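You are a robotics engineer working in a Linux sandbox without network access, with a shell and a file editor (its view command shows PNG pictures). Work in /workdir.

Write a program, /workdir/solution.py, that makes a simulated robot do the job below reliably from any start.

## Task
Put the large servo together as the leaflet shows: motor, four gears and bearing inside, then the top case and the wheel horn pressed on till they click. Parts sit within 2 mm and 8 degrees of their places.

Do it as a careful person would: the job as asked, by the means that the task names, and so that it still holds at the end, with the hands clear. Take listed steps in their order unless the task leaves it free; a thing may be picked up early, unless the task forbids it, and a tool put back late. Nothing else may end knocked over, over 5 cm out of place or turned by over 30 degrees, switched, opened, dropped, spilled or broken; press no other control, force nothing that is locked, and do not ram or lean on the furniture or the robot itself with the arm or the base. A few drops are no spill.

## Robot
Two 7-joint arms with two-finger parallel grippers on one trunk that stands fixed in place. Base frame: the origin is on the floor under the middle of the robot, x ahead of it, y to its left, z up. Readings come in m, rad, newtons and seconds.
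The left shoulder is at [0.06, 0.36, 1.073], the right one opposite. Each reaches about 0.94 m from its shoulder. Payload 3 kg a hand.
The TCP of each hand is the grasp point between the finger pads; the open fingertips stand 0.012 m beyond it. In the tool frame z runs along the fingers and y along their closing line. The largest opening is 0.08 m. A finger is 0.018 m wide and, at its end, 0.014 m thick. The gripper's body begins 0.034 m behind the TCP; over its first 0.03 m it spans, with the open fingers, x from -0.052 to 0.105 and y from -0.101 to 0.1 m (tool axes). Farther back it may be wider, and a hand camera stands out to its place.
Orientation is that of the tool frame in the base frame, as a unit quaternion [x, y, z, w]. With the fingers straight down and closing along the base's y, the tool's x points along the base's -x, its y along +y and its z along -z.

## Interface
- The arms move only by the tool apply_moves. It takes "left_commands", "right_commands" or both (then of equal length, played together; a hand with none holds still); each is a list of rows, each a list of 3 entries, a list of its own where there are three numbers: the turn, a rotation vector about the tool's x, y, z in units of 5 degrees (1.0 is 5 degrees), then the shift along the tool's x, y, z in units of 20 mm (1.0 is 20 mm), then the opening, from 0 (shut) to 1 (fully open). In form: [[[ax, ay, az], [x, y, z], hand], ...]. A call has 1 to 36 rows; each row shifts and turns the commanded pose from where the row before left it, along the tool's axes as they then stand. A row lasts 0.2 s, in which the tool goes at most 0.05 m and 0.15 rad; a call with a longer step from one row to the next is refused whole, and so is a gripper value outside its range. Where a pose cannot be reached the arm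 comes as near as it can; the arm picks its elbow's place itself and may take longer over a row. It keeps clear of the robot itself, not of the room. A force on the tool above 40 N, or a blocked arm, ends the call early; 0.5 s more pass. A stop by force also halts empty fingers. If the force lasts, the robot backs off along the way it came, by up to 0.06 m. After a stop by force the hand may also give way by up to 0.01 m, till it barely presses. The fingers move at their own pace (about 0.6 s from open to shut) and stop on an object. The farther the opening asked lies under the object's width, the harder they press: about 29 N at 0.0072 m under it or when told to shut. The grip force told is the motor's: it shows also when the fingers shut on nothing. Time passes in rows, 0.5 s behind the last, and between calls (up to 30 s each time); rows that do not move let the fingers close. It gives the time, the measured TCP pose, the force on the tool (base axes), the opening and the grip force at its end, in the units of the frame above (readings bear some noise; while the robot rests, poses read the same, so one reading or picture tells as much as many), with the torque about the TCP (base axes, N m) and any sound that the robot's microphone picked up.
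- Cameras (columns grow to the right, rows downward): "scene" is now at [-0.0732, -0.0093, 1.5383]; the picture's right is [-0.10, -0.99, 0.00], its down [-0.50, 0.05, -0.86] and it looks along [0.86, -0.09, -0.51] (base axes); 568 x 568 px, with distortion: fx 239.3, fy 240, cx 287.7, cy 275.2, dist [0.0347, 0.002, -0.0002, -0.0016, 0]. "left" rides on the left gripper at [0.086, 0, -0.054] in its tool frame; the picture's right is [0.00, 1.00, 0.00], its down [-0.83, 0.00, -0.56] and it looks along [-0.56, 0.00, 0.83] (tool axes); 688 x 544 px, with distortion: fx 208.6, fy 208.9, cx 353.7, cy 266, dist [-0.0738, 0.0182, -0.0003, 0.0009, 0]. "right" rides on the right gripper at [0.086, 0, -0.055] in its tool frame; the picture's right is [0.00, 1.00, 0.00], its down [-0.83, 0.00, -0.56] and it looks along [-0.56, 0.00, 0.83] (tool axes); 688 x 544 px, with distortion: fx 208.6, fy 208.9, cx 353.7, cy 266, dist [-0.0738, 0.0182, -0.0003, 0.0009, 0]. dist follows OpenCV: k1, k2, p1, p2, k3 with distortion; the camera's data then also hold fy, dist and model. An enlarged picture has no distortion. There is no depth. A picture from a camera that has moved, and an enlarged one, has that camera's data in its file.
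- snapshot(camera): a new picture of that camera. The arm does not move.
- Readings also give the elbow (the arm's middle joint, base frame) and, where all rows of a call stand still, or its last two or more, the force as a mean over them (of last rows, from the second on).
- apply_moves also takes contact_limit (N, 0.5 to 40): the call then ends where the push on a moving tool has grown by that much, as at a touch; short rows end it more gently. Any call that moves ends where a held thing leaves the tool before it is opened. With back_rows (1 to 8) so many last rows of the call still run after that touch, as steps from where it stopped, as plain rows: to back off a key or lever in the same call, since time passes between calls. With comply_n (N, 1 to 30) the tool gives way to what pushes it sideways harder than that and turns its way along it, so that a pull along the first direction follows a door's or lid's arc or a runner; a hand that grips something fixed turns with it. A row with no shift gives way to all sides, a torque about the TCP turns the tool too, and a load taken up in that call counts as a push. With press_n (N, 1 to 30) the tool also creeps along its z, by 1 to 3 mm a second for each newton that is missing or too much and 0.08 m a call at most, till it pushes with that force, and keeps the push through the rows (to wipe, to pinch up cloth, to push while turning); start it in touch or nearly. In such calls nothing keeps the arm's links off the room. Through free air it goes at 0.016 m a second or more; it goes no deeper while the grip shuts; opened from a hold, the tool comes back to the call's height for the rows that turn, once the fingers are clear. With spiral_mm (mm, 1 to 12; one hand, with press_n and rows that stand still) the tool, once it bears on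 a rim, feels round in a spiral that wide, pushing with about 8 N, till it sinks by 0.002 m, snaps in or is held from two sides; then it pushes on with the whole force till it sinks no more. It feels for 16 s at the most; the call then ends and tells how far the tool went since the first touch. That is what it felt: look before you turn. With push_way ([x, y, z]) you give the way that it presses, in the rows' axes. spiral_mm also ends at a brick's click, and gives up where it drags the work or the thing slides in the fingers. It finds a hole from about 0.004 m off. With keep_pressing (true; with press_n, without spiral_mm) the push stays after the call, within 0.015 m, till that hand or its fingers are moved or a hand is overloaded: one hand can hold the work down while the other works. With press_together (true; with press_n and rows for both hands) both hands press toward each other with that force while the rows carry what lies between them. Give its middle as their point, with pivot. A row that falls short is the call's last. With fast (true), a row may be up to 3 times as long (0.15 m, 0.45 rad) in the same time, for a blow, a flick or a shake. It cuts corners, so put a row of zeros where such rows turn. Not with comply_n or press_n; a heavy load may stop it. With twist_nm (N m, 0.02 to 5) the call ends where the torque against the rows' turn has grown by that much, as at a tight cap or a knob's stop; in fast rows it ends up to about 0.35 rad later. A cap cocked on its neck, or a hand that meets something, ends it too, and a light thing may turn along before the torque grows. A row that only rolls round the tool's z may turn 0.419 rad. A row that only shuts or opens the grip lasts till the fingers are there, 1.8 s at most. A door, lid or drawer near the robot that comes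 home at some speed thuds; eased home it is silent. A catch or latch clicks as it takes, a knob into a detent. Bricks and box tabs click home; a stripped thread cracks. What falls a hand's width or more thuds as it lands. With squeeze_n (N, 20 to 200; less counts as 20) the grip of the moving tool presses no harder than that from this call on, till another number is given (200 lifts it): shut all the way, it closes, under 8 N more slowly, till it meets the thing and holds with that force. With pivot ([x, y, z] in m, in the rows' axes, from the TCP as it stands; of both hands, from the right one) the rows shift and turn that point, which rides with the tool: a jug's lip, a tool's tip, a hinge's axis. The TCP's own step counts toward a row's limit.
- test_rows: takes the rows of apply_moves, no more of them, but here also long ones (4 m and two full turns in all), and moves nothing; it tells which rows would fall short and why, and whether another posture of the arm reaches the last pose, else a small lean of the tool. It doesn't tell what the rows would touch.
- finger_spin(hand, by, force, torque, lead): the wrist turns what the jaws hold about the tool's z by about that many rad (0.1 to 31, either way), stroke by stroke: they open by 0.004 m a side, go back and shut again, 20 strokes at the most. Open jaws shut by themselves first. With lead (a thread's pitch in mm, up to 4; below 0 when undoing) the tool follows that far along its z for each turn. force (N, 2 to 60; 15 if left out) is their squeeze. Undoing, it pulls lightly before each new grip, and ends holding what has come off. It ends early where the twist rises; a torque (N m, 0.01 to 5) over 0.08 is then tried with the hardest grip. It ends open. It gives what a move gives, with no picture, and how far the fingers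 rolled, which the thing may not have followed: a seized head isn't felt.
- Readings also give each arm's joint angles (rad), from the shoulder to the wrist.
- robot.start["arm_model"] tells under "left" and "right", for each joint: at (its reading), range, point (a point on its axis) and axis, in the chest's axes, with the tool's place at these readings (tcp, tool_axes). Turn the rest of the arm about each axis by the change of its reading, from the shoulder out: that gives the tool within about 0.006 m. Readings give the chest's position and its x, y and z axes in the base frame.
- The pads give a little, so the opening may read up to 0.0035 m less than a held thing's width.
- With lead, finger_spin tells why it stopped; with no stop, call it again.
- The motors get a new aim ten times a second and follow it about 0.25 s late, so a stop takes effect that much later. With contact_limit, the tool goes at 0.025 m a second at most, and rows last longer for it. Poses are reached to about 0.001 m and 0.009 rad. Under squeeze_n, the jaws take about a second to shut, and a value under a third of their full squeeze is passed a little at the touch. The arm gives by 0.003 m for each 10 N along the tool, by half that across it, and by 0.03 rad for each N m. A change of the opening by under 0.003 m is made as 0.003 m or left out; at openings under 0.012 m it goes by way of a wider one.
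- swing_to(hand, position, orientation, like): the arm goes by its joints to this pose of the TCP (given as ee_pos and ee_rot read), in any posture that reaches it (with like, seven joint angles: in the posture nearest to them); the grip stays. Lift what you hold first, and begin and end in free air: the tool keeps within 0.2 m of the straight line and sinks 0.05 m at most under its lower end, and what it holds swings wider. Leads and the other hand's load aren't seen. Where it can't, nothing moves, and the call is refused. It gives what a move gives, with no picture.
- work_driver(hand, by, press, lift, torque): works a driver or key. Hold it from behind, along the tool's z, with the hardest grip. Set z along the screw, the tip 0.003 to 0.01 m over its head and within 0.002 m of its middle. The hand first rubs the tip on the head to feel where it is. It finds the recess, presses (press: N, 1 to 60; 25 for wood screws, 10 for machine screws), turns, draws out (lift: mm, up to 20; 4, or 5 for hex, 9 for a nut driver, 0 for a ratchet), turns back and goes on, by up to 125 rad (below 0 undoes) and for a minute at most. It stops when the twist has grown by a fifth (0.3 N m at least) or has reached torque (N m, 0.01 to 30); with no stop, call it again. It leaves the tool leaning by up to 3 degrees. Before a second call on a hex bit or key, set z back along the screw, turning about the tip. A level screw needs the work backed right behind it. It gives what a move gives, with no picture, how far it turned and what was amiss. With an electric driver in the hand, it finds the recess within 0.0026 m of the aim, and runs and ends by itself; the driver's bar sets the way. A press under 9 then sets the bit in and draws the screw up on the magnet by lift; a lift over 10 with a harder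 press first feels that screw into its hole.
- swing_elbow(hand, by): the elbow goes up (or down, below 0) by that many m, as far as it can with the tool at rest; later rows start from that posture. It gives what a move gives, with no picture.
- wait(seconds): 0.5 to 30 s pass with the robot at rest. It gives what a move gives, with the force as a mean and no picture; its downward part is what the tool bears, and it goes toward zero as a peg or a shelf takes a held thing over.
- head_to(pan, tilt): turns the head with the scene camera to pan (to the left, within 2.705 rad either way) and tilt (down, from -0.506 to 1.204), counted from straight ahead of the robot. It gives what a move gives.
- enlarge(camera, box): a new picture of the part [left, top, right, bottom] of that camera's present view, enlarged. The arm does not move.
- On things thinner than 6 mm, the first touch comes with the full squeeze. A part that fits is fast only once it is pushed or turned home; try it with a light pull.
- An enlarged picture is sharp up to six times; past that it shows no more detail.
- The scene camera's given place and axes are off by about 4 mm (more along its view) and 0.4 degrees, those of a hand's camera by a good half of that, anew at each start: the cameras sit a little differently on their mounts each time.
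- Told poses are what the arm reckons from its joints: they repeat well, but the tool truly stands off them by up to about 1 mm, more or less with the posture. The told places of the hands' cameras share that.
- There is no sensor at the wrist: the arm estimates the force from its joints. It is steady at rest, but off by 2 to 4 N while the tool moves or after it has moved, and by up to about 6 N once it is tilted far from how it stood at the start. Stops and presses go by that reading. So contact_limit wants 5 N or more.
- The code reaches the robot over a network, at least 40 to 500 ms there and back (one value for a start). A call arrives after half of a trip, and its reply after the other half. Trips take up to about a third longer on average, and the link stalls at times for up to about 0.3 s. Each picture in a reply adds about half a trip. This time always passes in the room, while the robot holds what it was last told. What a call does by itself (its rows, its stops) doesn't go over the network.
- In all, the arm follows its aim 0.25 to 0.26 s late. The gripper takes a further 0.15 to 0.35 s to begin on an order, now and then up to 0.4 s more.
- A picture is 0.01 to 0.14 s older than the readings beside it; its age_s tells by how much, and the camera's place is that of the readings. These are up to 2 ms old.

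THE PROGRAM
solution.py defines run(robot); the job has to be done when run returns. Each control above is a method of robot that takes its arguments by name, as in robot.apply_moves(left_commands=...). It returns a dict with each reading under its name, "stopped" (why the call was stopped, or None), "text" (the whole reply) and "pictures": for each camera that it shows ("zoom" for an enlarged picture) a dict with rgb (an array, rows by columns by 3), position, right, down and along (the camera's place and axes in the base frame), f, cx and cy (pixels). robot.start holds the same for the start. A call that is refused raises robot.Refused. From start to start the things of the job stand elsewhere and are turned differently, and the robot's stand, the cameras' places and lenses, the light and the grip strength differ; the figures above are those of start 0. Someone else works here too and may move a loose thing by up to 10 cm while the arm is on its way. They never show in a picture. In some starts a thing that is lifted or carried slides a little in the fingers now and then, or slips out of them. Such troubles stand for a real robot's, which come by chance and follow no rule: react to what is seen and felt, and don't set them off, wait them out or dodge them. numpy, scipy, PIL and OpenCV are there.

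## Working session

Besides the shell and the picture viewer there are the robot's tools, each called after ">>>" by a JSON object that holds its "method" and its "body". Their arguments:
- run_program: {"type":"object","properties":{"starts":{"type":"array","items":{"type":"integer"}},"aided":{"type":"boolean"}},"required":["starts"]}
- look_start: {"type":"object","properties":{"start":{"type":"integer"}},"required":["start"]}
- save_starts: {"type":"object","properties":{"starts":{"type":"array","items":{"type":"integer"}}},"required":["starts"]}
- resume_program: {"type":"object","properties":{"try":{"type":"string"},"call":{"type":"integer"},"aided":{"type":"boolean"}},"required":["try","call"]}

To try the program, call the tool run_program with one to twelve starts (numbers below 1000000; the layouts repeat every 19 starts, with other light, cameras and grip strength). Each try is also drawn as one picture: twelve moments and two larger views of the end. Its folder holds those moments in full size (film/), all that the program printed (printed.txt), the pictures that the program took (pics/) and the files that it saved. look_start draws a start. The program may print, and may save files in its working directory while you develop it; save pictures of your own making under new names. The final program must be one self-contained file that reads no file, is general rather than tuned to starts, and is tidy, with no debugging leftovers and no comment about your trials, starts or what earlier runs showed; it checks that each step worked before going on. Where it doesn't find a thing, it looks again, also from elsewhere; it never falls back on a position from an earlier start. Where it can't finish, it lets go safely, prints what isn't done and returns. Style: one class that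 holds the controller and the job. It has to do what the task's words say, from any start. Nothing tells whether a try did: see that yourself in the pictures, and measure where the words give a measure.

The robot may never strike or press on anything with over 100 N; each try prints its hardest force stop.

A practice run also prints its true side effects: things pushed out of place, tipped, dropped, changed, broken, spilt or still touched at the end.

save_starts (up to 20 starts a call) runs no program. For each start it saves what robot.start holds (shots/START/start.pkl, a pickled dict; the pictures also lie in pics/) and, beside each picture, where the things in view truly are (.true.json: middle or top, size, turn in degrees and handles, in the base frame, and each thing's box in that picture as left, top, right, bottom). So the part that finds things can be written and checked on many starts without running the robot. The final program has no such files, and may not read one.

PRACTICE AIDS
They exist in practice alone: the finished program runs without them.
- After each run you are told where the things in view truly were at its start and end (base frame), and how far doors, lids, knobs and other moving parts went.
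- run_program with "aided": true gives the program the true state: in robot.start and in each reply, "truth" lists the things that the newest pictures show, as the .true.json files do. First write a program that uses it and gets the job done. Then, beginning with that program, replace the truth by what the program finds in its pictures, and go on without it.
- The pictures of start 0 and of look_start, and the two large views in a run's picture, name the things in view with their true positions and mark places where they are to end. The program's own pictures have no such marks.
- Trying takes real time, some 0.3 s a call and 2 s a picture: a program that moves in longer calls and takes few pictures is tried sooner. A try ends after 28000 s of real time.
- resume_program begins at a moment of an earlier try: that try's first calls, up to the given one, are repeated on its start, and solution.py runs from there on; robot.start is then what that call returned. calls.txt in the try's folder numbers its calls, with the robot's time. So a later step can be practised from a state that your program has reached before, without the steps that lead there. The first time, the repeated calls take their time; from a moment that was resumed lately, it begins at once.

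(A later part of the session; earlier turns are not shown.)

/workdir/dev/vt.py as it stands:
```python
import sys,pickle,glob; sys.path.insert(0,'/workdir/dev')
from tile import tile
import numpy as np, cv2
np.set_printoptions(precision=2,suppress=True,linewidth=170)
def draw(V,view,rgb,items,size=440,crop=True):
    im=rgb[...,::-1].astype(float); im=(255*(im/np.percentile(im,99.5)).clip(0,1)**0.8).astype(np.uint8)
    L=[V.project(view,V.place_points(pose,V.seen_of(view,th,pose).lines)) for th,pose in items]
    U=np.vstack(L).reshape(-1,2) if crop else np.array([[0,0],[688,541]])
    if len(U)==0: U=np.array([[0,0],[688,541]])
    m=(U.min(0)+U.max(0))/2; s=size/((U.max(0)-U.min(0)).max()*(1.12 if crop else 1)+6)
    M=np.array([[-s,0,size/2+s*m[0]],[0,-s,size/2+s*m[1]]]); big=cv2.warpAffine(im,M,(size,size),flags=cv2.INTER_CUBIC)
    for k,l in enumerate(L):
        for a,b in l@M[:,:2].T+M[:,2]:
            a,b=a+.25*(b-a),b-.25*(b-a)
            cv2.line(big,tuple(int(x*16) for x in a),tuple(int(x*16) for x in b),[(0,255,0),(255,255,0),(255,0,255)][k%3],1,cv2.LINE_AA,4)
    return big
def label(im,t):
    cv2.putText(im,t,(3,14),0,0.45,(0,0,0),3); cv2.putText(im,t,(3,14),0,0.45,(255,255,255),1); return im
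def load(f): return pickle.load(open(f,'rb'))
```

```bash
cd /workdir/dev; sed -n 1,330p p2_job.py
```

```text
# ---------------------------------------------------------------- the hand

def tool_frame(stance):
    """A stance is (x, y, z, yaw, pitch) of the tool; a negative pitch lowers the camera's side."""
    return frame(stance[:3], stance[3], 180 + stance[4])


def raised(stance, by):
    return stance + [0, 0, by, 0, 0]


def hand_solids(opening):
    """Pads, fingers, body and camera of a hand in the tool frame."""
    half = opening / 2
    fingers = [solid for side in (1, -1) for solid in (block((9, 7), -6, 12, at=(0, side * (half + 7))),
                                                       block((10, 9.5), -36, -6, at=(0, side * (half + 17.5))))]
    return fingers + [block((24, 101), -60, -35), block((14, 35), -75, -36, at=(-38, 0)), block((17, 20), -70, -43, at=(85, 0))]


def hull_points(solids):
    """Points along the solids' rims and sides, dense enough for collision checks."""
    points = []
    for solid in solids:
        step = 4 + (solid.half + solid.radius).max() / 6
        for height in np.linspace(solid.low, solid.high, int((solid.high - solid.low) / (2 * step)) + 2):
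            points.append(strokes(rim(solid, height), step)[:, 0])
        points.append(solid.at + np.outer([solid.low, solid.high], UP))
    return np.vstack(points)


def grasp_yaws(what, pose):
    """The tool's yaws at which the jaws close square on a part."""
    if what.period == 360:
        return yaw_of(pose) + np.arange(-450, 451, 180)
    if angle_between(pose[:3, 2], UP) > 10:
        return np.degrees(np.arctan2(pose[1, 2], pose[0, 2])) + np.arange(-360, 361, 180)
    return np.arange(-230.0, 231, 10)


def grasp_stance(what, pose, yaw, lean):
    """The stance that takes a part at its grip, the tool leaning by that much against the part's axis."""
    ahead, _, up = pose[:3, 2] @ frame(yaw=yaw)[:3, :3]
    tilt, sine, cosine = np.degrees(np.arctan2(ahead, up)), np.sin(np.radians(lean)), np.cos(np.radians(lean))
    grip = place(frame(pose[:3, 3], yaw, tilt), (3 * sine, 0, what.tip + 12 * cosine + 9 * abs(sine)))
    return np.r_[grip, yaw, lean + tilt]


def standing_stance(what, hold, target, yaw):
    """The stance near that yaw which stands a part, held at hold in the tool frame, upright on the target."""
    stance = np.r_[0, 0, 0, yaw, np.degrees(np.arctan2(hold[0, 2], -hold[2, 2]))]
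    if what.period:
        stance[3] += wrap(yaw_of(target) - yaw_of(tool_frame(stance) @ hold), what.period)
    stance[:3] = target[:3, 3] - place(tool_frame(stance), hold[:3, 3])
    return stance


class ServoBuilder:
    """Moves the two arms, keeps track of where things are, and fits the parts one after the other."""

    def __init__(self, robot):
        self.robot = robot
        self.reading = robot.start
        self.heard = ""
        chest = np.array(robot.start["chest position"])
        self.shoulder = {arm: 1000 * (chest + robot.start["arm_model"][arm]["point"][0]) for arm in ARMS}
        self.start_tool = {arm: self.tool(arm) for arm in ARMS}
        self.aim = dict(self.start_tool)
        self.stance = {arm: self.measured_stance(arm) for arm in ARMS}
        self.opening = {arm: 80.0 for arm in ARMS}
        self.camera_error = {arm: np.zeros(3) for arm in ARMS}
        self.wood = {}
        self.case = None
        self.pedestals = []
        self.loose = {}
        self.last_seen = {}
        self.held = None
        self.fitted = []

    # ------------------------------------------------------------ moving

    def tool(self, arm):
        pose = frame(1000 * np.array(self.reading[arm + "_ee_pos"]))
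        pose[:3, :3] = Rotation.from_quat(self.reading[arm + "_ee_rot"]).as_matrix()
        return pose

    def azimuth(self, arm, point):
        return np.degrees(np.arctan2(point[1] - self.shoulder[arm][1], point[0] - self.shoulder[arm][0]))

    def measured_stance(self, arm):
        pose = self.tool(arm)
        wound = self.azimuth(arm, pose[:3, 3]) + SIDE[arm] * np.degrees(self.reading[arm + "_joint angles"][6])
        yaw = np.degrees(np.arctan2(-pose[0, 1], pose[1, 1]))
        return np.r_[pose[:3, 3], wound + wrap(yaw - wound), np.degrees(np.arcsin(pose[2, 0]))]

    def move(self, arm, *stances, step=35.0, rest=0, **options):
        """Goes through the stances in straight lines, then rests for some rows. False if it was stopped."""
        rows, pose, last, hand = [], self.aim[arm], self.stance[arm], self.opening[arm] / 80
        for goal in stances:
            count = int(max(np.linalg.norm(goal[:3] - last[:3]) / step, np.linalg.norm(goal[3:] - last[3:]) / 7)) + 1
            for stance in np.linspace(last, goal, count + 1)[1:]:
                change = np.linalg.inv(pose) @ tool_frame(stance)
                turn = Rotation.from_matrix(change[:3, :3]).as_rotvec(degrees=True)
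                rows.append([(turn / 5).tolist(), (change[:3, 3] / 20).tolist(), hand])
                pose = tool_frame(stance)
            last = goal
        rows += [[[0, 0, 0], [0, 0, 0], hand]] * rest
        for first in range(0, len(rows), 36):
            self.reading = self.robot.apply_moves(**{arm + "_commands": rows[first:first + 36]}, **options)
            self.heard += "".join(line for line in self.reading["text"].splitlines() if line.startswith("heard"))
            if self.reading["stopped"] or "out of reach" in self.reading["text"]:
                self.stance[arm], self.aim[arm] = self.measured_stance(arm), self.tool(arm)
                return False
        self.stance[arm], self.aim[arm] = last.copy(), pose
        return True

    def grip(self, arm, opening):
        self.opening[arm] = float(np.clip(opening, 0, 80))
        self.move(arm, rest=3)

    def jaws(self, arm):
        return 1000 * self.reading[arm + "_opening"]

    def rise(self, arm, by):
        return self.move(arm, raised(self.stance[arm], by), step=10)

    def travel(self, arm, goal):
        """Goes up, across at a height that clears everything on the table, and down to the goal."""
        clear = WORK_AREA[2] + 105
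        here = self.stance[arm]
        return self.move(arm, raised(here, max(0, clear - here[2])), raised(goal, max(0, clear - goal[2])), goal)

    def park(self, arm):
        goal = np.r_[self.shoulder[arm] + [420, 40 * SIDE[arm], -30], 0, 0]
        if np.linalg.norm(self.stance[arm] - goal) > 10:
            self.travel(arm, goal)

    def make_way_for(self, arm):
        self.park(ARMS[arm == "left"])

    # ------------------------------------------------------------ what stands where

    def seat(self, name):
        return self.case @ frame((0, *PARTS[name].seat))

    def part_solids(self, without=()):
        poses = {**self.loose, **{name: self.seat(name) for name in self.fitted}}
        if self.held:
            poses[self.held.name] = self.tool(self.held.arm) @ self.held.pose
        return [(pose, solid) for name, pose in poses.items() if name not in without for solid in PARTS[name].solids]

    def obstacles(self, without):
        if self.case is None:
            return []
        fixed = [(self.case, solid) for solid in [NEST, block((21, 38), BOARD_Z, -3)] + LOWER_CASE.solids[1:]]
        pedestals = [(self.case @ frame(at), solid) for at in self.pedestals for solid in PEDESTAL]
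        return fixed + pedestals + self.part_solids([without])

    # ------------------------------------------------------------ looking

    def picture(self, arm, point, radius):
        """An enlarged picture of what lies within the radius round a point."""
        self.reading = self.robot.wait(seconds=0.5)
        lens, start = self.robot.start["pictures"][arm], self.start_tool[arm]
        offset = place(start, local(self.tool(arm), point)) - 1000 * np.array(lens["position"])
        x, y, z = np.array([lens[key] for key in ("right", "down", "along")]) @ offset
        bent = 1 + lens["dist"][0] * min((x * x + y * y) / z ** 2, 2)
        half = np.clip(lens["f"] * radius / z, 45, 250)
        size = np.array(lens["rgb"].shape[1::-1])
        centre = np.clip([lens["cx"], lens["cy"]] + lens["f"] * bent * np.array([x, y]) / z, half, size - half)
        return self.robot.enlarge(camera=arm, box=[int(edge) for edge in (*(centre - half), *(centre + half))])["pictures"]["zoom"]

    def look(self, arm, point, radius):
        picture = self.picture(arm, point, radius)
        tool = self.tool(arm)
        fingers = [(tool, solid) for solid in hand_solids(self.jaws(arm))[:5]]
        return make_view(picture, tool[:3, :3] @ self.camera_error[arm], self.wood[arm], fingers)

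    def overlook(self, arm, point, height):
        """Brings the empty hand over a point, or as near to that as the arm reaches."""
        self.make_way_for(arm)
        way = (point - self.shoulder[arm])[:2]
        spot = self.shoulder[arm][:2] + unit(way) * min(np.linalg.norm(way) - 20, 740)
        self.opening[arm] = 80.0
        self.travel(arm, np.r_[spot, point[2] + height, self.azimuth(arm, point) / 2, 0])

    def calibrate(self, arm):
        """Learns the colour of the board in a hand's camera, and from the finger pads where that camera truly sits."""
        self.wood[arm] = np.median(tones_of(self.picture(arm, WORK_AREA + [0, 100 * SIDE[arm], -25], 110)["rgb"]), (0, 1))
        best = 0.0
        for opening in (40, 25, 60):
            self.grip(arm, opening)
            view = make_view(self.picture(arm, self.tool(arm)[:3, 3], opening / 2 + 14), 0, self.wood[arm], [])
            model, tool = pads(self.jaws(arm)), self.tool(arm)
            pose = settle(view, model, tool, freedoms((3, 3, 3)), (1.0, 0.4, 0.15))
            if merit(view, model, pose) > best:
                best, self.camera_error[arm] = merit(view, model, pose), -local(tool, pose[:3, 3])
            if best > 1.2:
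                break
        self.grip(arm, 80)

    def sight_case(self, arm, doubt):
        """Measures anew where the case stands. False if it does not show near its last place."""
        closed = "top case" in self.fitted
        what = PARTS["top case"] if closed else LOWER_CASE
        view = self.look(arm, place(self.case, what.middle), 52)
        view = behind(view, [(self.case, NEST)] + self.part_solids(["top case"] * closed))
        for spread in (doubt, 8):
            pose = settle(view, what, self.case, freedoms((spread, spread, 1), (0, 0, spread / 2)), softness_for(spread))
            if merit(view, what, pose) > what.sure:
                self.case = pose
                return True
        return False

    def sight_loose(self, arm, name):
        """Measures anew where a loose part stands. False if it does not show near its last place."""
        what, pose = PARTS[name], self.loose[name]
        view = behind(self.look(arm, place(pose, what.middle), 1.3 * what.size + 10), self.obstacles(name))
        tumbled = angle_between(pose[:3, 2], UP) > 0.1
        pose = settle(view, what, pose, freedoms((2.5, 2.5, 1.5), turn_doubts(what, 3 * tumbled)), softness_for(2.5))
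        if merit(view, what, pose) < what.sure:
            return False
        self.loose[name] = pose
        return True

    def sight_held(self, doubt):
        """Measures how the part sits between the fingers. Gives the view, or None if the part is not made out."""
        arm, what = self.held.arm, PARTS[self.held.name]
        view = self.look(arm, place(self.tool(arm) @ self.held.pose, what.middle), 1.2 * what.size + 12)
        tool = self.tool(arm)
        for spread in (doubt, 7):
            doubts = np.vstack([freedoms((spread, 0.4, spread), (0, 2 * spread, 0), tool), freedoms((0, 0, 0), (0, 0, 1.5 * bool(what.period)))])
            pose = settle(view, what, tool @ self.held.pose, doubts, softness_for(spread))
            if merit(view, what, pose) > what.sure:
                self.held.pose = np.linalg.inv(tool) @ pose
                return view
        return None

    def sight_seated(self, arm, name):
        """How high over its seat a released part sits, or None if it is not there."""
        what = PARTS[name]
        self.loose[name] = self.seat(name)
        self.sight_case(arm, 1.5)
        del self.loose[name]
        view = behind(self.look(arm, place(self.seat(name), what.middle), 1.3 * what.size + 10), self.obstacles(name))
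        for spread in (1, 6):
            pose = settle(view, what, self.seat(name), freedoms((0.3, 0.3, spread), (0, 0, 1.0 * bool(what.period))), softness_for(spread))
            x, y, z = local(self.seat(name), pose[:3, 3])
            if merit(view, what, pose) > what.sure and np.hypot(x, y) < 1.8:
                return z
        return None

    def find_case(self, view):
        places = grid(LOWER_CASE, frame(WORK_AREA), (170, 300))
        quality, pose = best_of(search(view, LOWER_CASE, turns_of(LOWER_CASE), WORK_AREA[2] - 10, 4, places))
        return pose if quality > LOWER_CASE.sure else None

    def survey(self):
        """Calibrates both cameras, finds the lower case, and then the parts on the board round it."""
        views = []
        for arm in ARMS:
            self.overlook(arm, WORK_AREA + [-40, 130 * SIDE[arm], 0], 200)
            self.calibrate(arm)
            views += [self.look(arm, WORK_AREA + [-10, along * SIDE[arm], -20], 165) for along in (60, 230)]
            if self.case is None:
                self.case = self.find_case(views[-2])
        for along in (0, 150, -150):
            if self.case is None:
                self.overlook(arm, WORK_AREA + [0, along, 0], 160)
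                self.case = self.find_case(self.look(arm, WORK_AREA + [0, along, 0], 150))
        if self.case is None:
            raise RuntimeError("the lower case was not found")
        self.overlook(arm, self.case[:3, 3], 100)
        self.sight_case(arm, 3)
        for name in ("top case", "alloy gear", "horn", "brass gear", "output gear", "nylon gear", "motor", "bearing"):
            what = PARTS[name]
            places = grid(what, self.case @ frame(BOARD.at), BOARD.half + 8)
            support = self.case[2, 3] + BOARD_Z + PEDESTAL_HEIGHT * what.on_peg
            quality, pose = best_of(find for view in views
                                    for find in search(behind(view, self.obstacles(name)), what, turns_of(what), support, 0.7, places))
            if quality > what.sure:
                self.loose[name] = pose
                if what.on_peg:
                    self.pedestals.append(np.r_[local(self.case, pose[:3, 3])[:2], BOARD_Z + PEDESTAL_HEIGHT])

    def inspect(self, name, point):
        """Looks from close by whether a part lies round a point, however it is turned."""
        what, arm = PARTS[name], ARMS[int(point[1] < 0)]
        point = np.r_[point[:2], self.case[2, 3] + BOARD_Z + 10]
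        self.overlook(arm, point, 95)
        view = behind(self.look(arm, point, 1.3 * what.size + 35), self.obstacles(name))
        places = grid(what, frame(point), (35, 35))
        for support in self.case[2, 3] + np.array([BOARD_Z, BOARD_Z + 15, TABLE_Z, 0]):
            standing = best_of(search(view, what, turns_of(what), support, 6, places))
            tumbled = best_of(search(view, what, turns_of(what, range(20, 181, 20)), support, 6, places))
            quality, pose = standing if standing[0] > tumbled[0] - 0.04 else tumbled
            if quality > what.sure:
                self.loose[name] = pose
                return True
        return False

    def seek(self, name):
        """Looks for a part where it last was, then round there, then all over the board and the table beside it."""
        what = PARTS[name]
        last = [self.last_seen.pop(name)] if name in self.last_seen else []
        if last and self.inspect(name, last[0]):
            return
        for centre in last + [place(self.case, (x, y, 0)) for x in (-70, 40) for y in (0, 170, -170, 320, -320)]:
            centre = np.r_[centre[:2], self.case[2, 3] + BOARD_Z]
            arm = ARMS[int(centre[1] < 0)]
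            self.overlook(arm, centre, 170)
            view = behind(self.look(arm, centre, 140), self.obstacles(name))
            places = grid(what, frame(centre), (130, 150))
            finds = [find for tilts in ((0, 180), (45, 100)) for find in search(view, what, turns_of(what, tilts), centre[2], 6, places)]
            for _ in range(2):
                quality, pose = best_of(finds)
                if quality < 0.85 * what.sure:
                    break
                if self.inspect(name, place(pose, what.middle)):
                    return
                finds = [find for find in finds if np.linalg.norm(find[1][:2, 3] - pose[:2, 3]) > 30]
        raise RuntimeError(f"the {name} was not found")

    def lose_sight_of(self, name, pose):
        self.loose.pop(name, None)
        self.last_seen[name] = place(pose, PARTS[name].middle)

    # ------------------------------------------------------------ planning
```

```bash
cd /workdir/dev; sed -n 330,700p p2_job.py; cat hook.py
```

```text
    def stretch(self, arm, stance):
        """The distance from shoulder to wrist at a stance."""
        reach = stance[:3] - self.shoulder[arm]
        along = reach @ tool_frame(stance)[:3, 2]
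        return np.hypot(np.sqrt(reach @ reach - along ** 2) - 88, along - 207)

    def floor_gap(self, points):
        return min(solid_distance(points, self.case, BOARD).min(), local(self.case, points)[:, 2].min() - TABLE_Z)

    def stance_cost(self, arm, stance, hand, solids):
        """Infinite where the arm cannot reach or the hand touches something; high where it comes near to that."""
        twist = SIDE[arm] * (stance[3] - self.azimuth(arm, stance))
        stretch = max(self.stretch(arm, stance), self.stretch(arm, raised(stance, 60)))
        if stretch > 712 or not -195 < twist < 100:
            return np.inf
        points = place(tool_frame(stance), hand)
        points = points[points[:, 2] < max(self.case[2, 3] + 70, points[:, 2].min() + 1)]
        gap = min(solid_distance(points, pose, solid).min() for pose, solid in solids)
        if gap < 1.5 or self.floor_gap(points) < 1:
            return np.inf
        overhang = abs(local(self.case, points)[:, 1]).max() - BOARD.half[1] - 10
        return 0.5 * max(0, stretch - 690) + 2 * max(0, 6 - gap) + 0.08 * max(0, overhang) + 0.02 * abs(twist)

    def pick_stance(self, name, pose, yaw, lean):
        """The grasp stance, lifted a little where the fingertips would touch the board."""
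        stance = grasp_stance(PARTS[name], pose, yaw, lean)
        tips = [(x, side * (PARTS[name].width / 2 + y), z) for x in (-9, 9) for y in (0, 22) for z in (-6, 12) for side in (1, -1)]
        return raised(stance, np.clip(1.2 - self.floor_gap(place(tool_frame(stance), tips)), 0, 8))

    def plan(self, name, source, target, let_go=0.0):
        """The cheapest way to take a part at the source and stand it on the target; None if there is none."""
        what, solids, best = PARTS[name], self.obstacles(name), None
        opened, loosened = (hull_points(hand_solids(what.width + gap)) for gap in (16, 6))
        for lean, arm in itertools.product((-8, -14, -20, -27, -34, -42, 20, 28, 36, 44), ARMS):
            lean_cost = 0.2 * abs(lean) + 5 * (lean > 0)
            if best and lean_cost > best.cost:
                continue
            picks = [self.pick_stance(name, source, yaw, lean) for yaw in grasp_yaws(what, source)]
            pick_costs = np.array([self.stance_cost(arm, pick, opened, solids) for pick in picks])
            for index in np.argsort(pick_costs)[:3 if what.period else 1]:
                if np.isinf(pick_costs[index]):
                    break
                pick = picks[index]
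                hold = np.linalg.inv(tool_frame(pick)) @ source
                for yaw in pick[3] + np.arange(-360, 361, what.period or 10):
                    put = standing_stance(what, hold, target, yaw)
                    cost = lean_cost + pick_costs[index] + self.stance_cost(arm, raised(put, let_go), loosened, solids) + 0.01 * abs(put[3] - pick[3])
                    if cost < (best.cost if best else np.inf):
                        best = Record(cost=cost, arm=arm, lean=lean, pick=pick, put=put, target=target, final=True)
        return best

    def free_spots(self, name, near):
        """Places on the board with room for a part and the fingers, the handiest first."""
        spots = place(self.case, [(x, y, BOARD_Z) for x in range(-130, 61, 30) for y in range(-240, 241, 40)])
        room = np.min([solid_distance(spots, pose, solid, any_height=True) for pose, solid in self.obstacles(name)], 0)
        spots = spots[room > PARTS[name].size + 27]
        return sorted(spots, key=lambda spot: np.linalg.norm(spot - near) + np.linalg.norm(spot - self.case[:3, 3]) + spot[0])

    def plan_by_way_of_board(self, name):
        """A move to a place on the board from which the part is easy to fit."""
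        what, source = PARTS[name], self.loose[name]
        for spot in self.free_spots(name, source[:3, 3])[:20]:
            for yaw in (-45, 0, -90) if what.period == 360 else (0,):
                target = frame(spot, yaw_of(self.case) + yaw)
                onward = self.plan(name, target, self.seat(name), what.let_go)
                plan = onward and onward.cost < 18 and self.plan(name, source, target)
                if plan:
                    plan.final = False
                    return plan
        return None

    def carry_path(self, goal):
        """Stances from here to over the goal, rising as soon as something on the way asks for it."""
        here, what = self.stance[self.held.arm], PARTS[self.held.name]
        points = np.vstack([hull_points(hand_solids(what.width)), place(self.held.pose, hull_points(what.solids))])
        path = np.linspace(here, goal, int(max(np.linalg.norm(goal[:2] - here[:2]) / 12, np.linalg.norm(goal[3:] - here[3:]) / 5)) + 2)
        path[:, 2] = here[2]
        needs = []
        for stance in path:
            world = place(tool_frame(stance), points)
            floor = np.full(len(world), self.case[2, 3] + BOARD_Z)
            for pose, solid in self.obstacles(self.held.name):
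                near = solid_distance(world, pose, solid, any_height=True) < 12
                floor[near] = np.maximum(floor[near], place(pose, rim(solid, solid.high))[:, 2].max())
            needs.append((floor + CARRY_GAP - world[:, 2]).max())
        needs = np.maximum.accumulate([0] + needs + needs[-1:])
        path[:, 2] += needs[2:]
        path[-1, 2] = max(path[-1, 2], goal[2])
        return path

    # ------------------------------------------------------------ handling

    def pick(self, name, plan):
        """Takes a loose part. False if it was not where and how the plan had it."""
        arm, what, planned, stance = plan.arm, PARTS[name], self.loose[name], plan.pick
        self.make_way_for(arm)
        self.opening[arm] = what.width + 16
        if not self.travel(arm, raised(stance, 45)):
            return False
        for height in (10, 0):
            if not self.sight_loose(arm, name):
                self.lose_sight_of(name, planned)
                return False
            pose = self.loose[name]
            if np.linalg.norm(pose[:3, 3] - planned[:3, 3]) > 6:
                return False
            yaws = grasp_yaws(what, pose)
            stance = self.pick_stance(name, pose, yaws[abs(yaws - stance[3]).argmin()], plan.lean)
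            self.move(arm, raised(stance, height), step=8, contact_limit=8)
            if self.tool(arm)[2, 3] > stance[2] + height + 2.5:
                self.lose_sight_of(name, pose)
                return False
        hold = np.linalg.inv(self.tool(arm)) @ pose
        self.grip(arm, 0)
        if not what.width - 4 < self.jaws(arm) < what.width + 2:
            self.grip(arm, what.width + 16)
            self.lose_sight_of(name, pose)
            return False
        self.held = Record(arm=arm, name=name, pose=hold, jaws=self.jaws(arm))
        del self.loose[name]
        return True

    def move_load(self, *stances, **options):
        """Moves with the part in hand. False if it is no longer between the fingers."""
        arm, name = self.held.arm, self.held.name
        self.move(arm, *stances, **options)
        if "left the tool" in str(self.reading["stopped"]) or self.jaws(arm) < self.held.jaws - 3:
            self.release()
            self.reading = self.robot.wait(seconds=1.5)
        return self.held is not None

    def release(self):
        arm, name = self.held.arm, self.held.name
        self.lose_sight_of(name, self.tool(arm) @ self.held.pose)
        self.held = None
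        self.grip(arm, PARTS[name].width + 6)
        self.rise(arm, 50)

    def set_down(self, target, yaw):
        """Stands the part in hand on a free place of the board."""
        name = self.held.name
        goal = standing_stance(PARTS[name], self.held.pose, target, yaw)
        if self.move_load(*self.carry_path(goal), step=20):
            self.sight_held(2)
            goal = standing_stance(PARTS[name], self.held.pose, target, goal[3])
            if self.move_load(raised(goal, -2), step=4, contact_limit=8):
                self.release()
                self.loose[name] = target

    def put_aside(self):
        arm = self.held.arm
        self.set_down(frame(self.free_spots(self.held.name, self.tool(arm)[:3, 3])[0], yaw_of(self.tool(arm) @ self.held.pose)), self.stance[arm][3])

    def line_up(self, doubt):
        """Measures the held part and the case; gives the stance that seats the part, or None if there is no safe one."""
        arm, name, what = self.held.arm, self.held.name, PARTS[self.held.name]
        view = self.sight_held(doubt)
        if view is None or not self.sight_case(arm, doubt):
            return None
        target = self.seat(name)
        if name in ("bearing", "horn"):
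            view = behind(view, self.part_solids(["output gear"]))
            tip = settle(view, SHAFT_TIP, self.seat("output gear") @ frame(20 * UP), freedoms((0.4, 0.4, 0)), (0.25, 0.12))
            if merit(view, SHAFT_TIP, tip) > 0.6:
                target[:2, 3] = tip[:2, 3]
        goal = standing_stance(what, self.held.pose, target, self.stance[arm][3])
        hand = place(tool_frame(raised(goal, what.let_go)), hull_points(hand_solids(what.width)))
        gap = min(solid_distance(hand, pose, solid).min() for pose, solid in self.obstacles(name))
        return goal if min(gap, self.floor_gap(hand)) > -0.5 else None

    def slide_in(self, goal):
        """Lowers the held part to its seat, making up for the arm's sideways lag. Gives how far short it stopped."""
        arm, what = self.held.arm, PARTS[self.held.name]
        aim = goal.copy()
        for height in (what.entry + 5, what.entry + 3, what.entry + 1.5):
            if not self.move_load(raised(aim, height), rest=2, contact_limit=8):
                return None
            aim[:2] += 0.8 * np.clip(goal[:2] - self.tool(arm)[:2, 3], -1.5, 1.5)
        if not self.move_load(raised(aim, what.let_go - 2), step=3, contact_limit=9):
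            return None
        return self.tool(arm)[2, 3] - goal[2] - what.let_go

    def press(self, arm):
        """Pushes down, a little harder each time, till a click is heard; then takes the load off again."""
        for _ in range(8):
            if "snap" in self.heard or not self.move(arm, raised(self.stance[arm], -2.5), rest=1):
                break
        self.move(arm, self.measured_stance(arm))

    def press_with_fingertips(self, arm, name):
        what, stance = PARTS[name], self.stance[arm].copy()
        self.grip(arm, 0)
        corner = tool_frame(stance)[:3, :3] @ (-9 * np.sign(stance[4]), 0, 12)
        stance[:3] = place(self.seat(name), (0, 4 * (name == "top case"), max(solid.high for solid in what.solids))) - corner
        self.move(arm, raised(stance, 15), step=10)
        self.move(arm, raised(stance, -2), step=3, contact_limit=8)
        self.press(arm)
        self.opening[arm] = what.width + 6
        self.rise(arm, 45)

    def insert(self, goal):
        """Carries the held part over its seat and puts it in; where it will not go in, tries again a little aside."""
        what = PARTS[self.held.name]
        if not self.move_load(*self.carry_path(goal), step=20):
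            return
        goal = self.line_up(2.5)
        for aside in ((0, 0), (0, 0), (0.8, 0), (-0.8, 0), (0, 0.8), (0, -0.8)):
            if goal is None:
                break
            if not self.move_load(raised(goal, what.entry + 8), step=5, contact_limit=8):
                return
            goal = self.line_up(1)
            if goal is None:
                break
            goal[:2] += aside
            short = self.slide_in(goal)
            if short is None:
                return
            if short < 3:
                if what.clicks:
                    self.press(self.held.arm)
                return self.release()
        self.put_aside()

    def is_home(self, arm, name):
        """Whether a part just let go over the case sits in its seat, and has clicked if it should."""
        height = self.sight_seated(arm, name)
        if height is not None and height < 3.5 and PARTS[name].clicks and "snap" not in self.heard:
            self.press_with_fingertips(arm, name)
            height = self.sight_seated(arm, name)
        if height is not None and abs(height) >= 1.5:
            self.loose[name] = frame(height * UP) @ self.seat(name)
        return height is not None and abs(height) < 1.5

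    def fit(self, name):
        for _ in range(10):
            if name not in self.loose:
                self.seek(name)
            plan = self.plan(name, self.loose[name], self.seat(name), PARTS[name].let_go)
            if plan is None or plan.cost > 25:
                plan = self.plan_by_way_of_board(name) or plan
            if plan is None:
                raise RuntimeError(f"the {name} cannot be taken as it lies")
            if not self.pick(name, plan):
                continue
            if not plan.final:
                self.set_down(plan.target, plan.put[3])
                continue
            self.heard = ""
            self.insert(plan.put)
            let_go_at_seat = np.linalg.norm(self.last_seen[name][:2] - self.seat(name)[:2, 3]) < 10
            if let_go_at_seat and self.is_home(plan.arm, name):
                return self.fitted.append(name)
        raise RuntimeError(f"the {name} would not go into its place")

    def build(self):
        try:
            self.survey()
            for name in PARTS:
                self.fit(name)
            print("The servo is assembled.")
        except (RuntimeError, self.robot.Refused) as trouble:
            print(f"Stopped: {trouble}. Not fitted: {', '.join(name for name in PARTS if name not in self.fitted)}.")
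            if self.held:
                self.put_aside()
        for arm in ARMS:
            self.park(arm)


def run(robot):
    ServoBuilder(robot).build()

# ---- development instrumentation (not part of the final program)
import pickle, time, traceback, functools
np.set_printoptions(precision=2, suppress=True, linewidth=200)
LOG = open('log.txt', 'w'); D = Record(n=0, b=None, last=None)
def log(*a): print(f"{D.b.reading['t']:6.1f}", *a, file=LOG, flush=True)
_merit = merit
def name_of(what): return next((n for n, p in PARTS.items() if p is what), 'case' if what is LOWER_CASE else 'tip' if what is SHAFT_TIP else 'pads')
def merit(view, what, pose):
    m = _merit(view, what, pose); who = __import__('sys')._getframe(1).f_code.co_name
    if who != 'search':
        log('   ', getattr(view, 'n', 0), who, name_of(what), f'{m:.2f}', np.array(merits(view, what, pose)), pose[:3, 3], f'yaw {yaw_of(pose):.1f} tilt {angle_between(pose[:3, 2], UP):.1f}')
        pickle.dump(dict(n=getattr(view, 'n', 0), who=who, name=name_of(what), pose=pose, merit=m, screens=view.screens), D.fits); D.fits.flush()
    return m
D.fits = open('fits.pkl', 'wb')
class Dev(ServoBuilder):
    def picture(self, *a):
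        D.last = super().picture(*a); return D.last
    def look(self, arm, point, radius):
        v = super().look(arm, point, radius); D.n += 1; v.n = D.n
        pic = dict(D.last); pic['rgb'] = cv2.imencode('.png', pic['rgb'])[1]
        t = self.reading.get('truth'); t = t['things'] if isinstance(t, dict) else t
        pickle.dump(dict(pic=pic, corr=self.tool(arm)[:3, :3] @ self.camera_error[arm], wood=self.wood[arm], screens=v.screens, tool=self.tool(arm), arm=arm, truth=t, case=self.case, loose=dict(self.loose), fitted=list(self.fitted), pedestals=self.pedestals), open(f'v{D.n:03d}.pkl', 'wb'))
        return v
    def move(self, arm, *st, **o):
        ok = super().move(arm, *st, **o)
        if not ok: log('  stop', str(self.reading['stopped'])[:90], 'short', (np.array(st[-1][:3]) - self.tool(arm)[:3, 3]) if st else '', np.array(self.reading[arm + '_ft_force']))
        elif st and o.get('contact_limit'): log('  at', self.tool(arm)[:3, 3] - st[-1][:3], np.array(self.reading[arm + '_ft_force']))
        return ok
def traced(fn, show, loud=lambda r, a: False):
    f = getattr(Dev, fn)
    def g(self, *a, **k):
        t0 = time.process_time(); r = f(self, *a, **k); s = f"{fn} {show(self, r, a)}"
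        log(s, f'({time.process_time() - t0:.1f}s)')
        if loud(r, a): print(f"{self.reading['t']:.0f}", s[:130])
        return r
    setattr(Dev, fn, g)
pl = lambda p: p and f"{p.arm} cost {p.cost:.0f} pick {p.pick.round()} put {p.put.round()}"
pz = lambda p: p is not None and f"{p[:3, 3].round()} tilt {angle_between(p[:3, 2], UP):.0f}"
traced('survey', lambda s, r, a: f"{s.camera_error} missing {[n for n in PARTS if n not in s.loose]} " + str({n: p[:3, 3].round().tolist() for n, p in s.loose.items()}))
traced('plan_by_way_of_board', lambda s, r, a: f"{a[0]} {pl(r)}", lambda r, a: True)
traced('pick', lambda s, r, a: f"{a[0]} {r} {pl(a[1])} jaws {s.jaws(a[1].arm):.1f}", lambda r, a: not r)
traced('line_up', lambda s, r, a: f"{s.held.name} {r} hold {s.held.pose[:3, 3]}", lambda r, a: r is None)
traced('slide_in', lambda s, r, a: f"{list(PARTS)[len(s.fitted)]} short {r}", lambda r, a: r is None or r >= 3)
traced('press', lambda s, r, a: s.heard)
traced('press_with_fingertips', lambda s, r, a: f"{a[1]} {s.heard}", lambda r, a: True)
traced('sight_seated', lambda s, r, a: f"{a[1]} {r}", lambda r, a: r is None or abs(r) > 1)
traced('inspect', lambda s, r, a: f"{a[0]} {a[1].round()} {r} {pz(s.loose.get(a[0]))}", lambda r, a: True)
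traced('put_aside', lambda s, r, a: '', lambda r, a: True)
_ml = Dev.move_load
def move_load(self, *a, **k):
    n = self.held.name; r = _ml(self, *a, **k)
    if not r: log('LOST', n, self.last_seen[n]); print(f"{self.reading['t']:.0f} LOST", n, self.last_seen[n].round(), self.heard)
    return r
Dev.move_load = move_load
def run(robot):
    D.b = Dev(robot)
    try: D.b.build()
    except Exception: print(traceback.format_exc()[-700:])
```

```bash
cd /workdir/runs/014_start3; ls | head -30; grep -v '  at ' log.txt | tail -60; cat /workdir/dev/off.py
```

```text
calls.txt
film
film.png
fits.pkl
log.txt
pics
printed.txt
solution.py
v001.pkl
v002.pkl
v003.pkl
v004.pkl
v005.pkl
v006.pkl
v007.pkl
v008.pkl
v009.pkl
v010.pkl
v011.pkl
v012.pkl
v013.pkl
v014.pkl
v015.pkl
v016.pkl
v017.pkl
v018.pkl
v019.pkl
v020.pkl
v021.pkl
v022.pkl
 113.7     16 sight_held motor 1.18 [0.62 0.28 0.64] [777.04  31.63 792.69] yaw 60.1 tilt 0.3
 115.2     17 sight_case case 1.31 [0.68 0.37 0.53] [775.87  10.42 785.25] yaw -0.5 tilt 0.0
 115.2 line_up motor [775.09  28.22 791.44  80.   -32.79] hold [14.22 -0.32 29.13] (0.5s)
 121.0 slide_in motor short 0.2589917613977377 (0.0s)
 125.8     18 sight_case case 1.23 [0.68 0.38 0.45] [774.95   9.97 785.25] yaw -0.9 tilt 0.0
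 127.5     19 sight_seated motor 1.64 [0.78 0.43 0.86] [775.41  31.34 760.05] yaw -0.9 tilt 0.0
 127.5 sight_seated motor 0.794055244356741 (0.5s)
 137.9     20 sight_loose nylon gear 1.25 [0.6  0.32 0.95] [813.72 225.37 759.58] yaw 0.0 tilt 0.0
 141.4     21 sight_loose nylon gear 1.31 [0.6  0.35 0.9 ] [813.57 225.53 759.72] yaw 0.0 tilt 0.0
 144.3 pick nylon gear True left cost 5 pick [814. 226. 776.   0.  -8.] put [775.  14. 803. -70.  -8.] jaws 8.6 (0.4s)
 150.4     22 sight_held nylon gear 1.13 [0.54 0.3  0.96] [775.77  12.97 829.07] yaw -69.8 tilt 2.4
 151.8     23 sight_case case 1.18 [0.68 0.32 0.49] [775.15   9.58 784.52] yaw -0.4 tilt 0.0
 151.8 line_up nylon gear [773.6   16.26 803.43 -70.   -10.49] hold [ 0.44  0.57 19.15] (0.6s)
 154.6     24 sight_held nylon gear 1.21 [0.59 0.31 0.96] [774.52  13.54 820.96] yaw -69.8 tilt 2.2
 156.0     25 sight_case case 1.11 [0.67 0.29 0.49] [775.19   9.74 784.6 ] yaw -0.5 tilt 0.0
 156.0 line_up nylon gear [774.11  15.73 803.44 -70.    -8.02] hold [ 0.4   0.37 18.97] (0.4s)
 163.1 slide_in nylon gear short 0.9611405968566942 (0.0s)
 167.7     26 sight_case case 1.24 [0.68 0.33 0.53] [775.11   9.52 784.42] yaw 0.1 tilt 0.0
 169.3     27 sight_seated nylon gear 1.37 [0.68 0.35 0.98] [774.86  13.8  785.23] yaw 0.1 tilt 0.0
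 169.3 sight_seated nylon gear 0.811255965758505 (0.5s)
 173.8     28 sight_loose brass gear 1.58 [0.73 0.42 0.98] [704.55 140.73 759.48] yaw 0.0 tilt 0.0
 177.4     29 sight_loose brass gear 1.66 [0.75 0.46 0.99] [704.49 140.52 759.58] yaw 0.0 tilt 0.0
 180.4 pick brass gear True left cost 4 pick [704. 141. 777. -20. -14.] put [775.  -7. 808. -60. -14.] jaws 10.1 (0.5s)
 185.6     30 sight_held brass gear 1.71 [0.79 0.46 0.92] [775.16  -7.45 829.58] yaw -39.8 tilt 2.5
 187.1     31 sight_case case 1.26 [0.67 0.3  0.59] [775.15   9.82 784.42] yaw 0.0 tilt 0.0
 187.1 line_up brass gear [774.25  -5.92 808.49 -60.   -16.63] hold [ 3.98  0.15 18.71] (0.6s)
 190.1     32 sight_held brass gear 1.69 [0.79 0.45 0.92] [775.38  -7.52 817.17] yaw -39.8 tilt 1.4
 191.5     33 sight_case case 1.28 [0.67 0.3  0.6 ] [775.02   9.84 784.6 ] yaw 0.0 tilt 0.0
 191.5 line_up brass gear [774.16  -6.04 808.76 -60.   -15.15] hold [ 3.66  0.19 18.86] (0.5s)
 197.9 slide_in brass gear short 0.8405998235429024 (0.0s)
 202.9     34 sight_case case 1.24 [0.67 0.29 0.59] [775.53   9.48 784.4 ] yaw 0.2 tilt 0.0
 204.5     35 sight_seated brass gear 1.47 [0.72 0.37 1.  ] [775.67  -7.26 790.33] yaw 0.2 tilt 0.0
 204.5 sight_seated brass gear 0.9288201049847654 (0.4s)
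 208.6     36 sight_loose alloy gear 1.55 [0.76 0.4  0.92] [815.04 135.6  759.13] yaw 0.0 tilt 0.0
 212.1     37 sight_loose alloy gear 1.53 [0.77 0.42 0.54] [814.61 135.55 759.49] yaw 0.0 tilt 0.0
 215.2 pick alloy gear True left cost 5 pick [816. 135. 777. -20. -14.] put [776.  14. 814. -90. -14.] jaws 10.1 (0.4s)
 220.6     38 sight_held alloy gear 1.63 [0.79 0.43 0.58] [776.08  11.04 829.99] yaw -69.6 tilt 0.2
 222.0     39 sight_case case 1.46 [0.67 0.4  0.61] [775.54   8.58 784.68] yaw 0.3 tilt 0.0
 222.0 line_up alloy gear [774.73  15.39 815.1  -90.   -13.9 ] hold [ 1.93  0.79 19.53] (0.4s)
 224.6     40 sight_held alloy gear 1.55 [0.78 0.4  0.58] [775.45  12.01 821.93] yaw -69.8 tilt 0.4
 226.1     41 sight_case case 1.45 [0.66 0.39 0.61] [775.31   8.61 784.65] yaw 0.2 tilt 0.0
 226.1 line_up alloy gear [774.71  15.74 815.2  -90.   -14.4 ] hold [ 1.83  0.59 19.72] (0.3s)
 232.2 slide_in alloy gear short 0.7977893900718982 (0.0s)
 237.2     42 sight_case case 1.44 [0.67 0.41 0.57] [775.02   8.69 784.39] yaw 0.4 tilt 0.0
 238.7     43 sight_seated alloy gear 1.53 [0.8  0.37 0.84] [775.36  12.92 795.87] yaw 0.4 tilt 0.0
 238.7 sight_seated alloy gear 0.47787352644706954 (0.4s)
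 245.4     44 sight_loose output gear 1.17 [0.53 0.32 0.62] [703.7  230.64 759.34] yaw 0.0 tilt 0.0
 248.8     45 sight_loose output gear 1.27 [0.59 0.36 0.56] [703.19 229.95 759.6 ] yaw 0.0 tilt 0.0
 251.9 pick output gear True left cost 5 pick [704. 231. 784.  40. -14.] put [775.  -8. 827. -50. -14.] jaws 7.0 (0.4s)
 258.3     46 sight_held output gear 1.13 [0.53 0.3  0.98] [776.4   -9.97 829.58] yaw -89.9 tilt 1.1
 259.7     47 sight_case case 1.25 [0.67 0.3  0.58] [775.12  10.09 784.43] yaw 0.3 tilt 0.0
 259.7 line_up output gear [772.91  -4.27 829.18 -50.   -15.24] hold [ 3.92  0.06 27.7 ] (0.5s)
 262.6     48 sight_held output gear 1.14 [0.54 0.3  0.98] [774.96  -6.77 818.2 ] yaw -90.2 tilt 0.6
 264.0     49 sight_case case 1.26 [0.68 0.3  0.58] [775.13   9.88 784.5 ] yaw 0.3 tilt 0.0
 264.0 line_up output gear [773.05  -4.75 829.04 -50.   -14.48] hold [ 3.78  0.13 27.46] (0.4s)
 269.6 slide_in output gear short 0.5645325790835614 (0.0s)
 273.9     50 sight_case case 1.25 [0.67 0.3  0.59] [775.43  10.05 784.71] yaw -0.1 tilt 0.0
 275.4     51 sight_seated output gear 1.27 [0.58 0.34 0.99] [775.45  -6.73 802.55] yaw -0.1 tilt 0.0
 275.4 sight_seated output gear 0.8322005266652466 (0.4s)
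 275.4 plan_by_way_of_board bearing None (33.5s)
from vt import load,label,tile,glob,sys,np,cv2,pickle
import p1_sight as S, time
from p1_sight import *
TRUE = {'motor': 'servo motor', 'bearing': 'ball bearing', 'top case': 'servo top case', 'horn': 'wheel horn'}
RUNS=['010_start1']+[f'011_start{s}' for s in range(2,12)]
def screens(tool,opening):
    h=opening/2; L=[]
    for s in (1,-1): L+=[block((10,8),-7,12,at=(0,s*(h+7))),block((11,12),-36,-6,at=(0,s*(h+19)))]
    return [(tool,x) for x in L+[block((30,101),-70,-33)]]
_c={}
def calib(run,arm):
    if (run,arm) not in _c:
        ds=[d for d in map(load,sorted(glob.glob(f'../runs/{run}/*fingers30.pkl'))+sorted(glob.glob(f'../runs/{run}/*survey.pkl'))) if d['arm']==arm]; d=ds[0]
        wood=np.median(tones_of(ds[2]['pic']['rgb'])[200:].reshape(-1,3),0); v=make_view(d['pic'],0,wood,[])
        p=settle(v,pads(d['opening']),d['tool'],freedoms((3,3,3)),(1.0,0.4,0.15))
        _c[run,arm]=-local(d['tool'],p[:3,3]),wood,local(d['tool'],1000*np.array(d['pic']['position']))
    return _c[run,arm]
def view(f):
    d=load(f); c,wood,mount=calib(f.split('/')[2],d['arm']); d['tool'][:3,3]=1000*np.array(d['pic']['position'])-d['tool'][:3,:3]@mount
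    v=make_view(d['pic'],d['tool'][:3,:3]@c,wood,screens(d['tool'],d['opening'])); v.d=d; v.f=f[8:-4]; v.rgb=d['pic']['rgb']; return v
def tpose(t): return frame([t['centre'][0]*1000,t['centre'][1]*1000,t['foot_top_z'][0]*1000],t['yaw']+90)
def draw(view,items,size=400,crop=1.12):
    im=view.rgb[...,::-1].astype(float); im=(255*(im/np.percentile(im,99.5)).clip(0,1)**0.8).astype(np.uint8)
    L=[project(view,place(pose,seen_of(view,th,pose).lines)) for th,pose in items]
    U=np.vstack(L).reshape(-1,2) if crop and L else np.zeros((0,2))
    if len(U)==0: U=np.array([[0,0],[688,541]]); crop=1
    m=(U.min(0)+U.max(0))/2; s=size/((U.max(0)-U.min(0)).max()*crop+6)
    M=np.array([[-s,0,size/2+s*m[0]],[0,-s,size/2+s*m[1]]]); big=cv2.warpAffine(im,M,(size,size),flags=cv2.INTER_CUBIC)
    for k,l in enumerate(L):
        for a,b in l@M[:,:2].T+M[:,2]:
            a,b=a+.25*(b-a),b-.25*(b-a)
            cv2.line(big,tuple(int(x*16) for x in a),tuple(int(x*16) for x in b),[(0,255,0),(255,255,0),(255,0,255)][k%3],1,cv2.LINE_AA,4)
    return big
```

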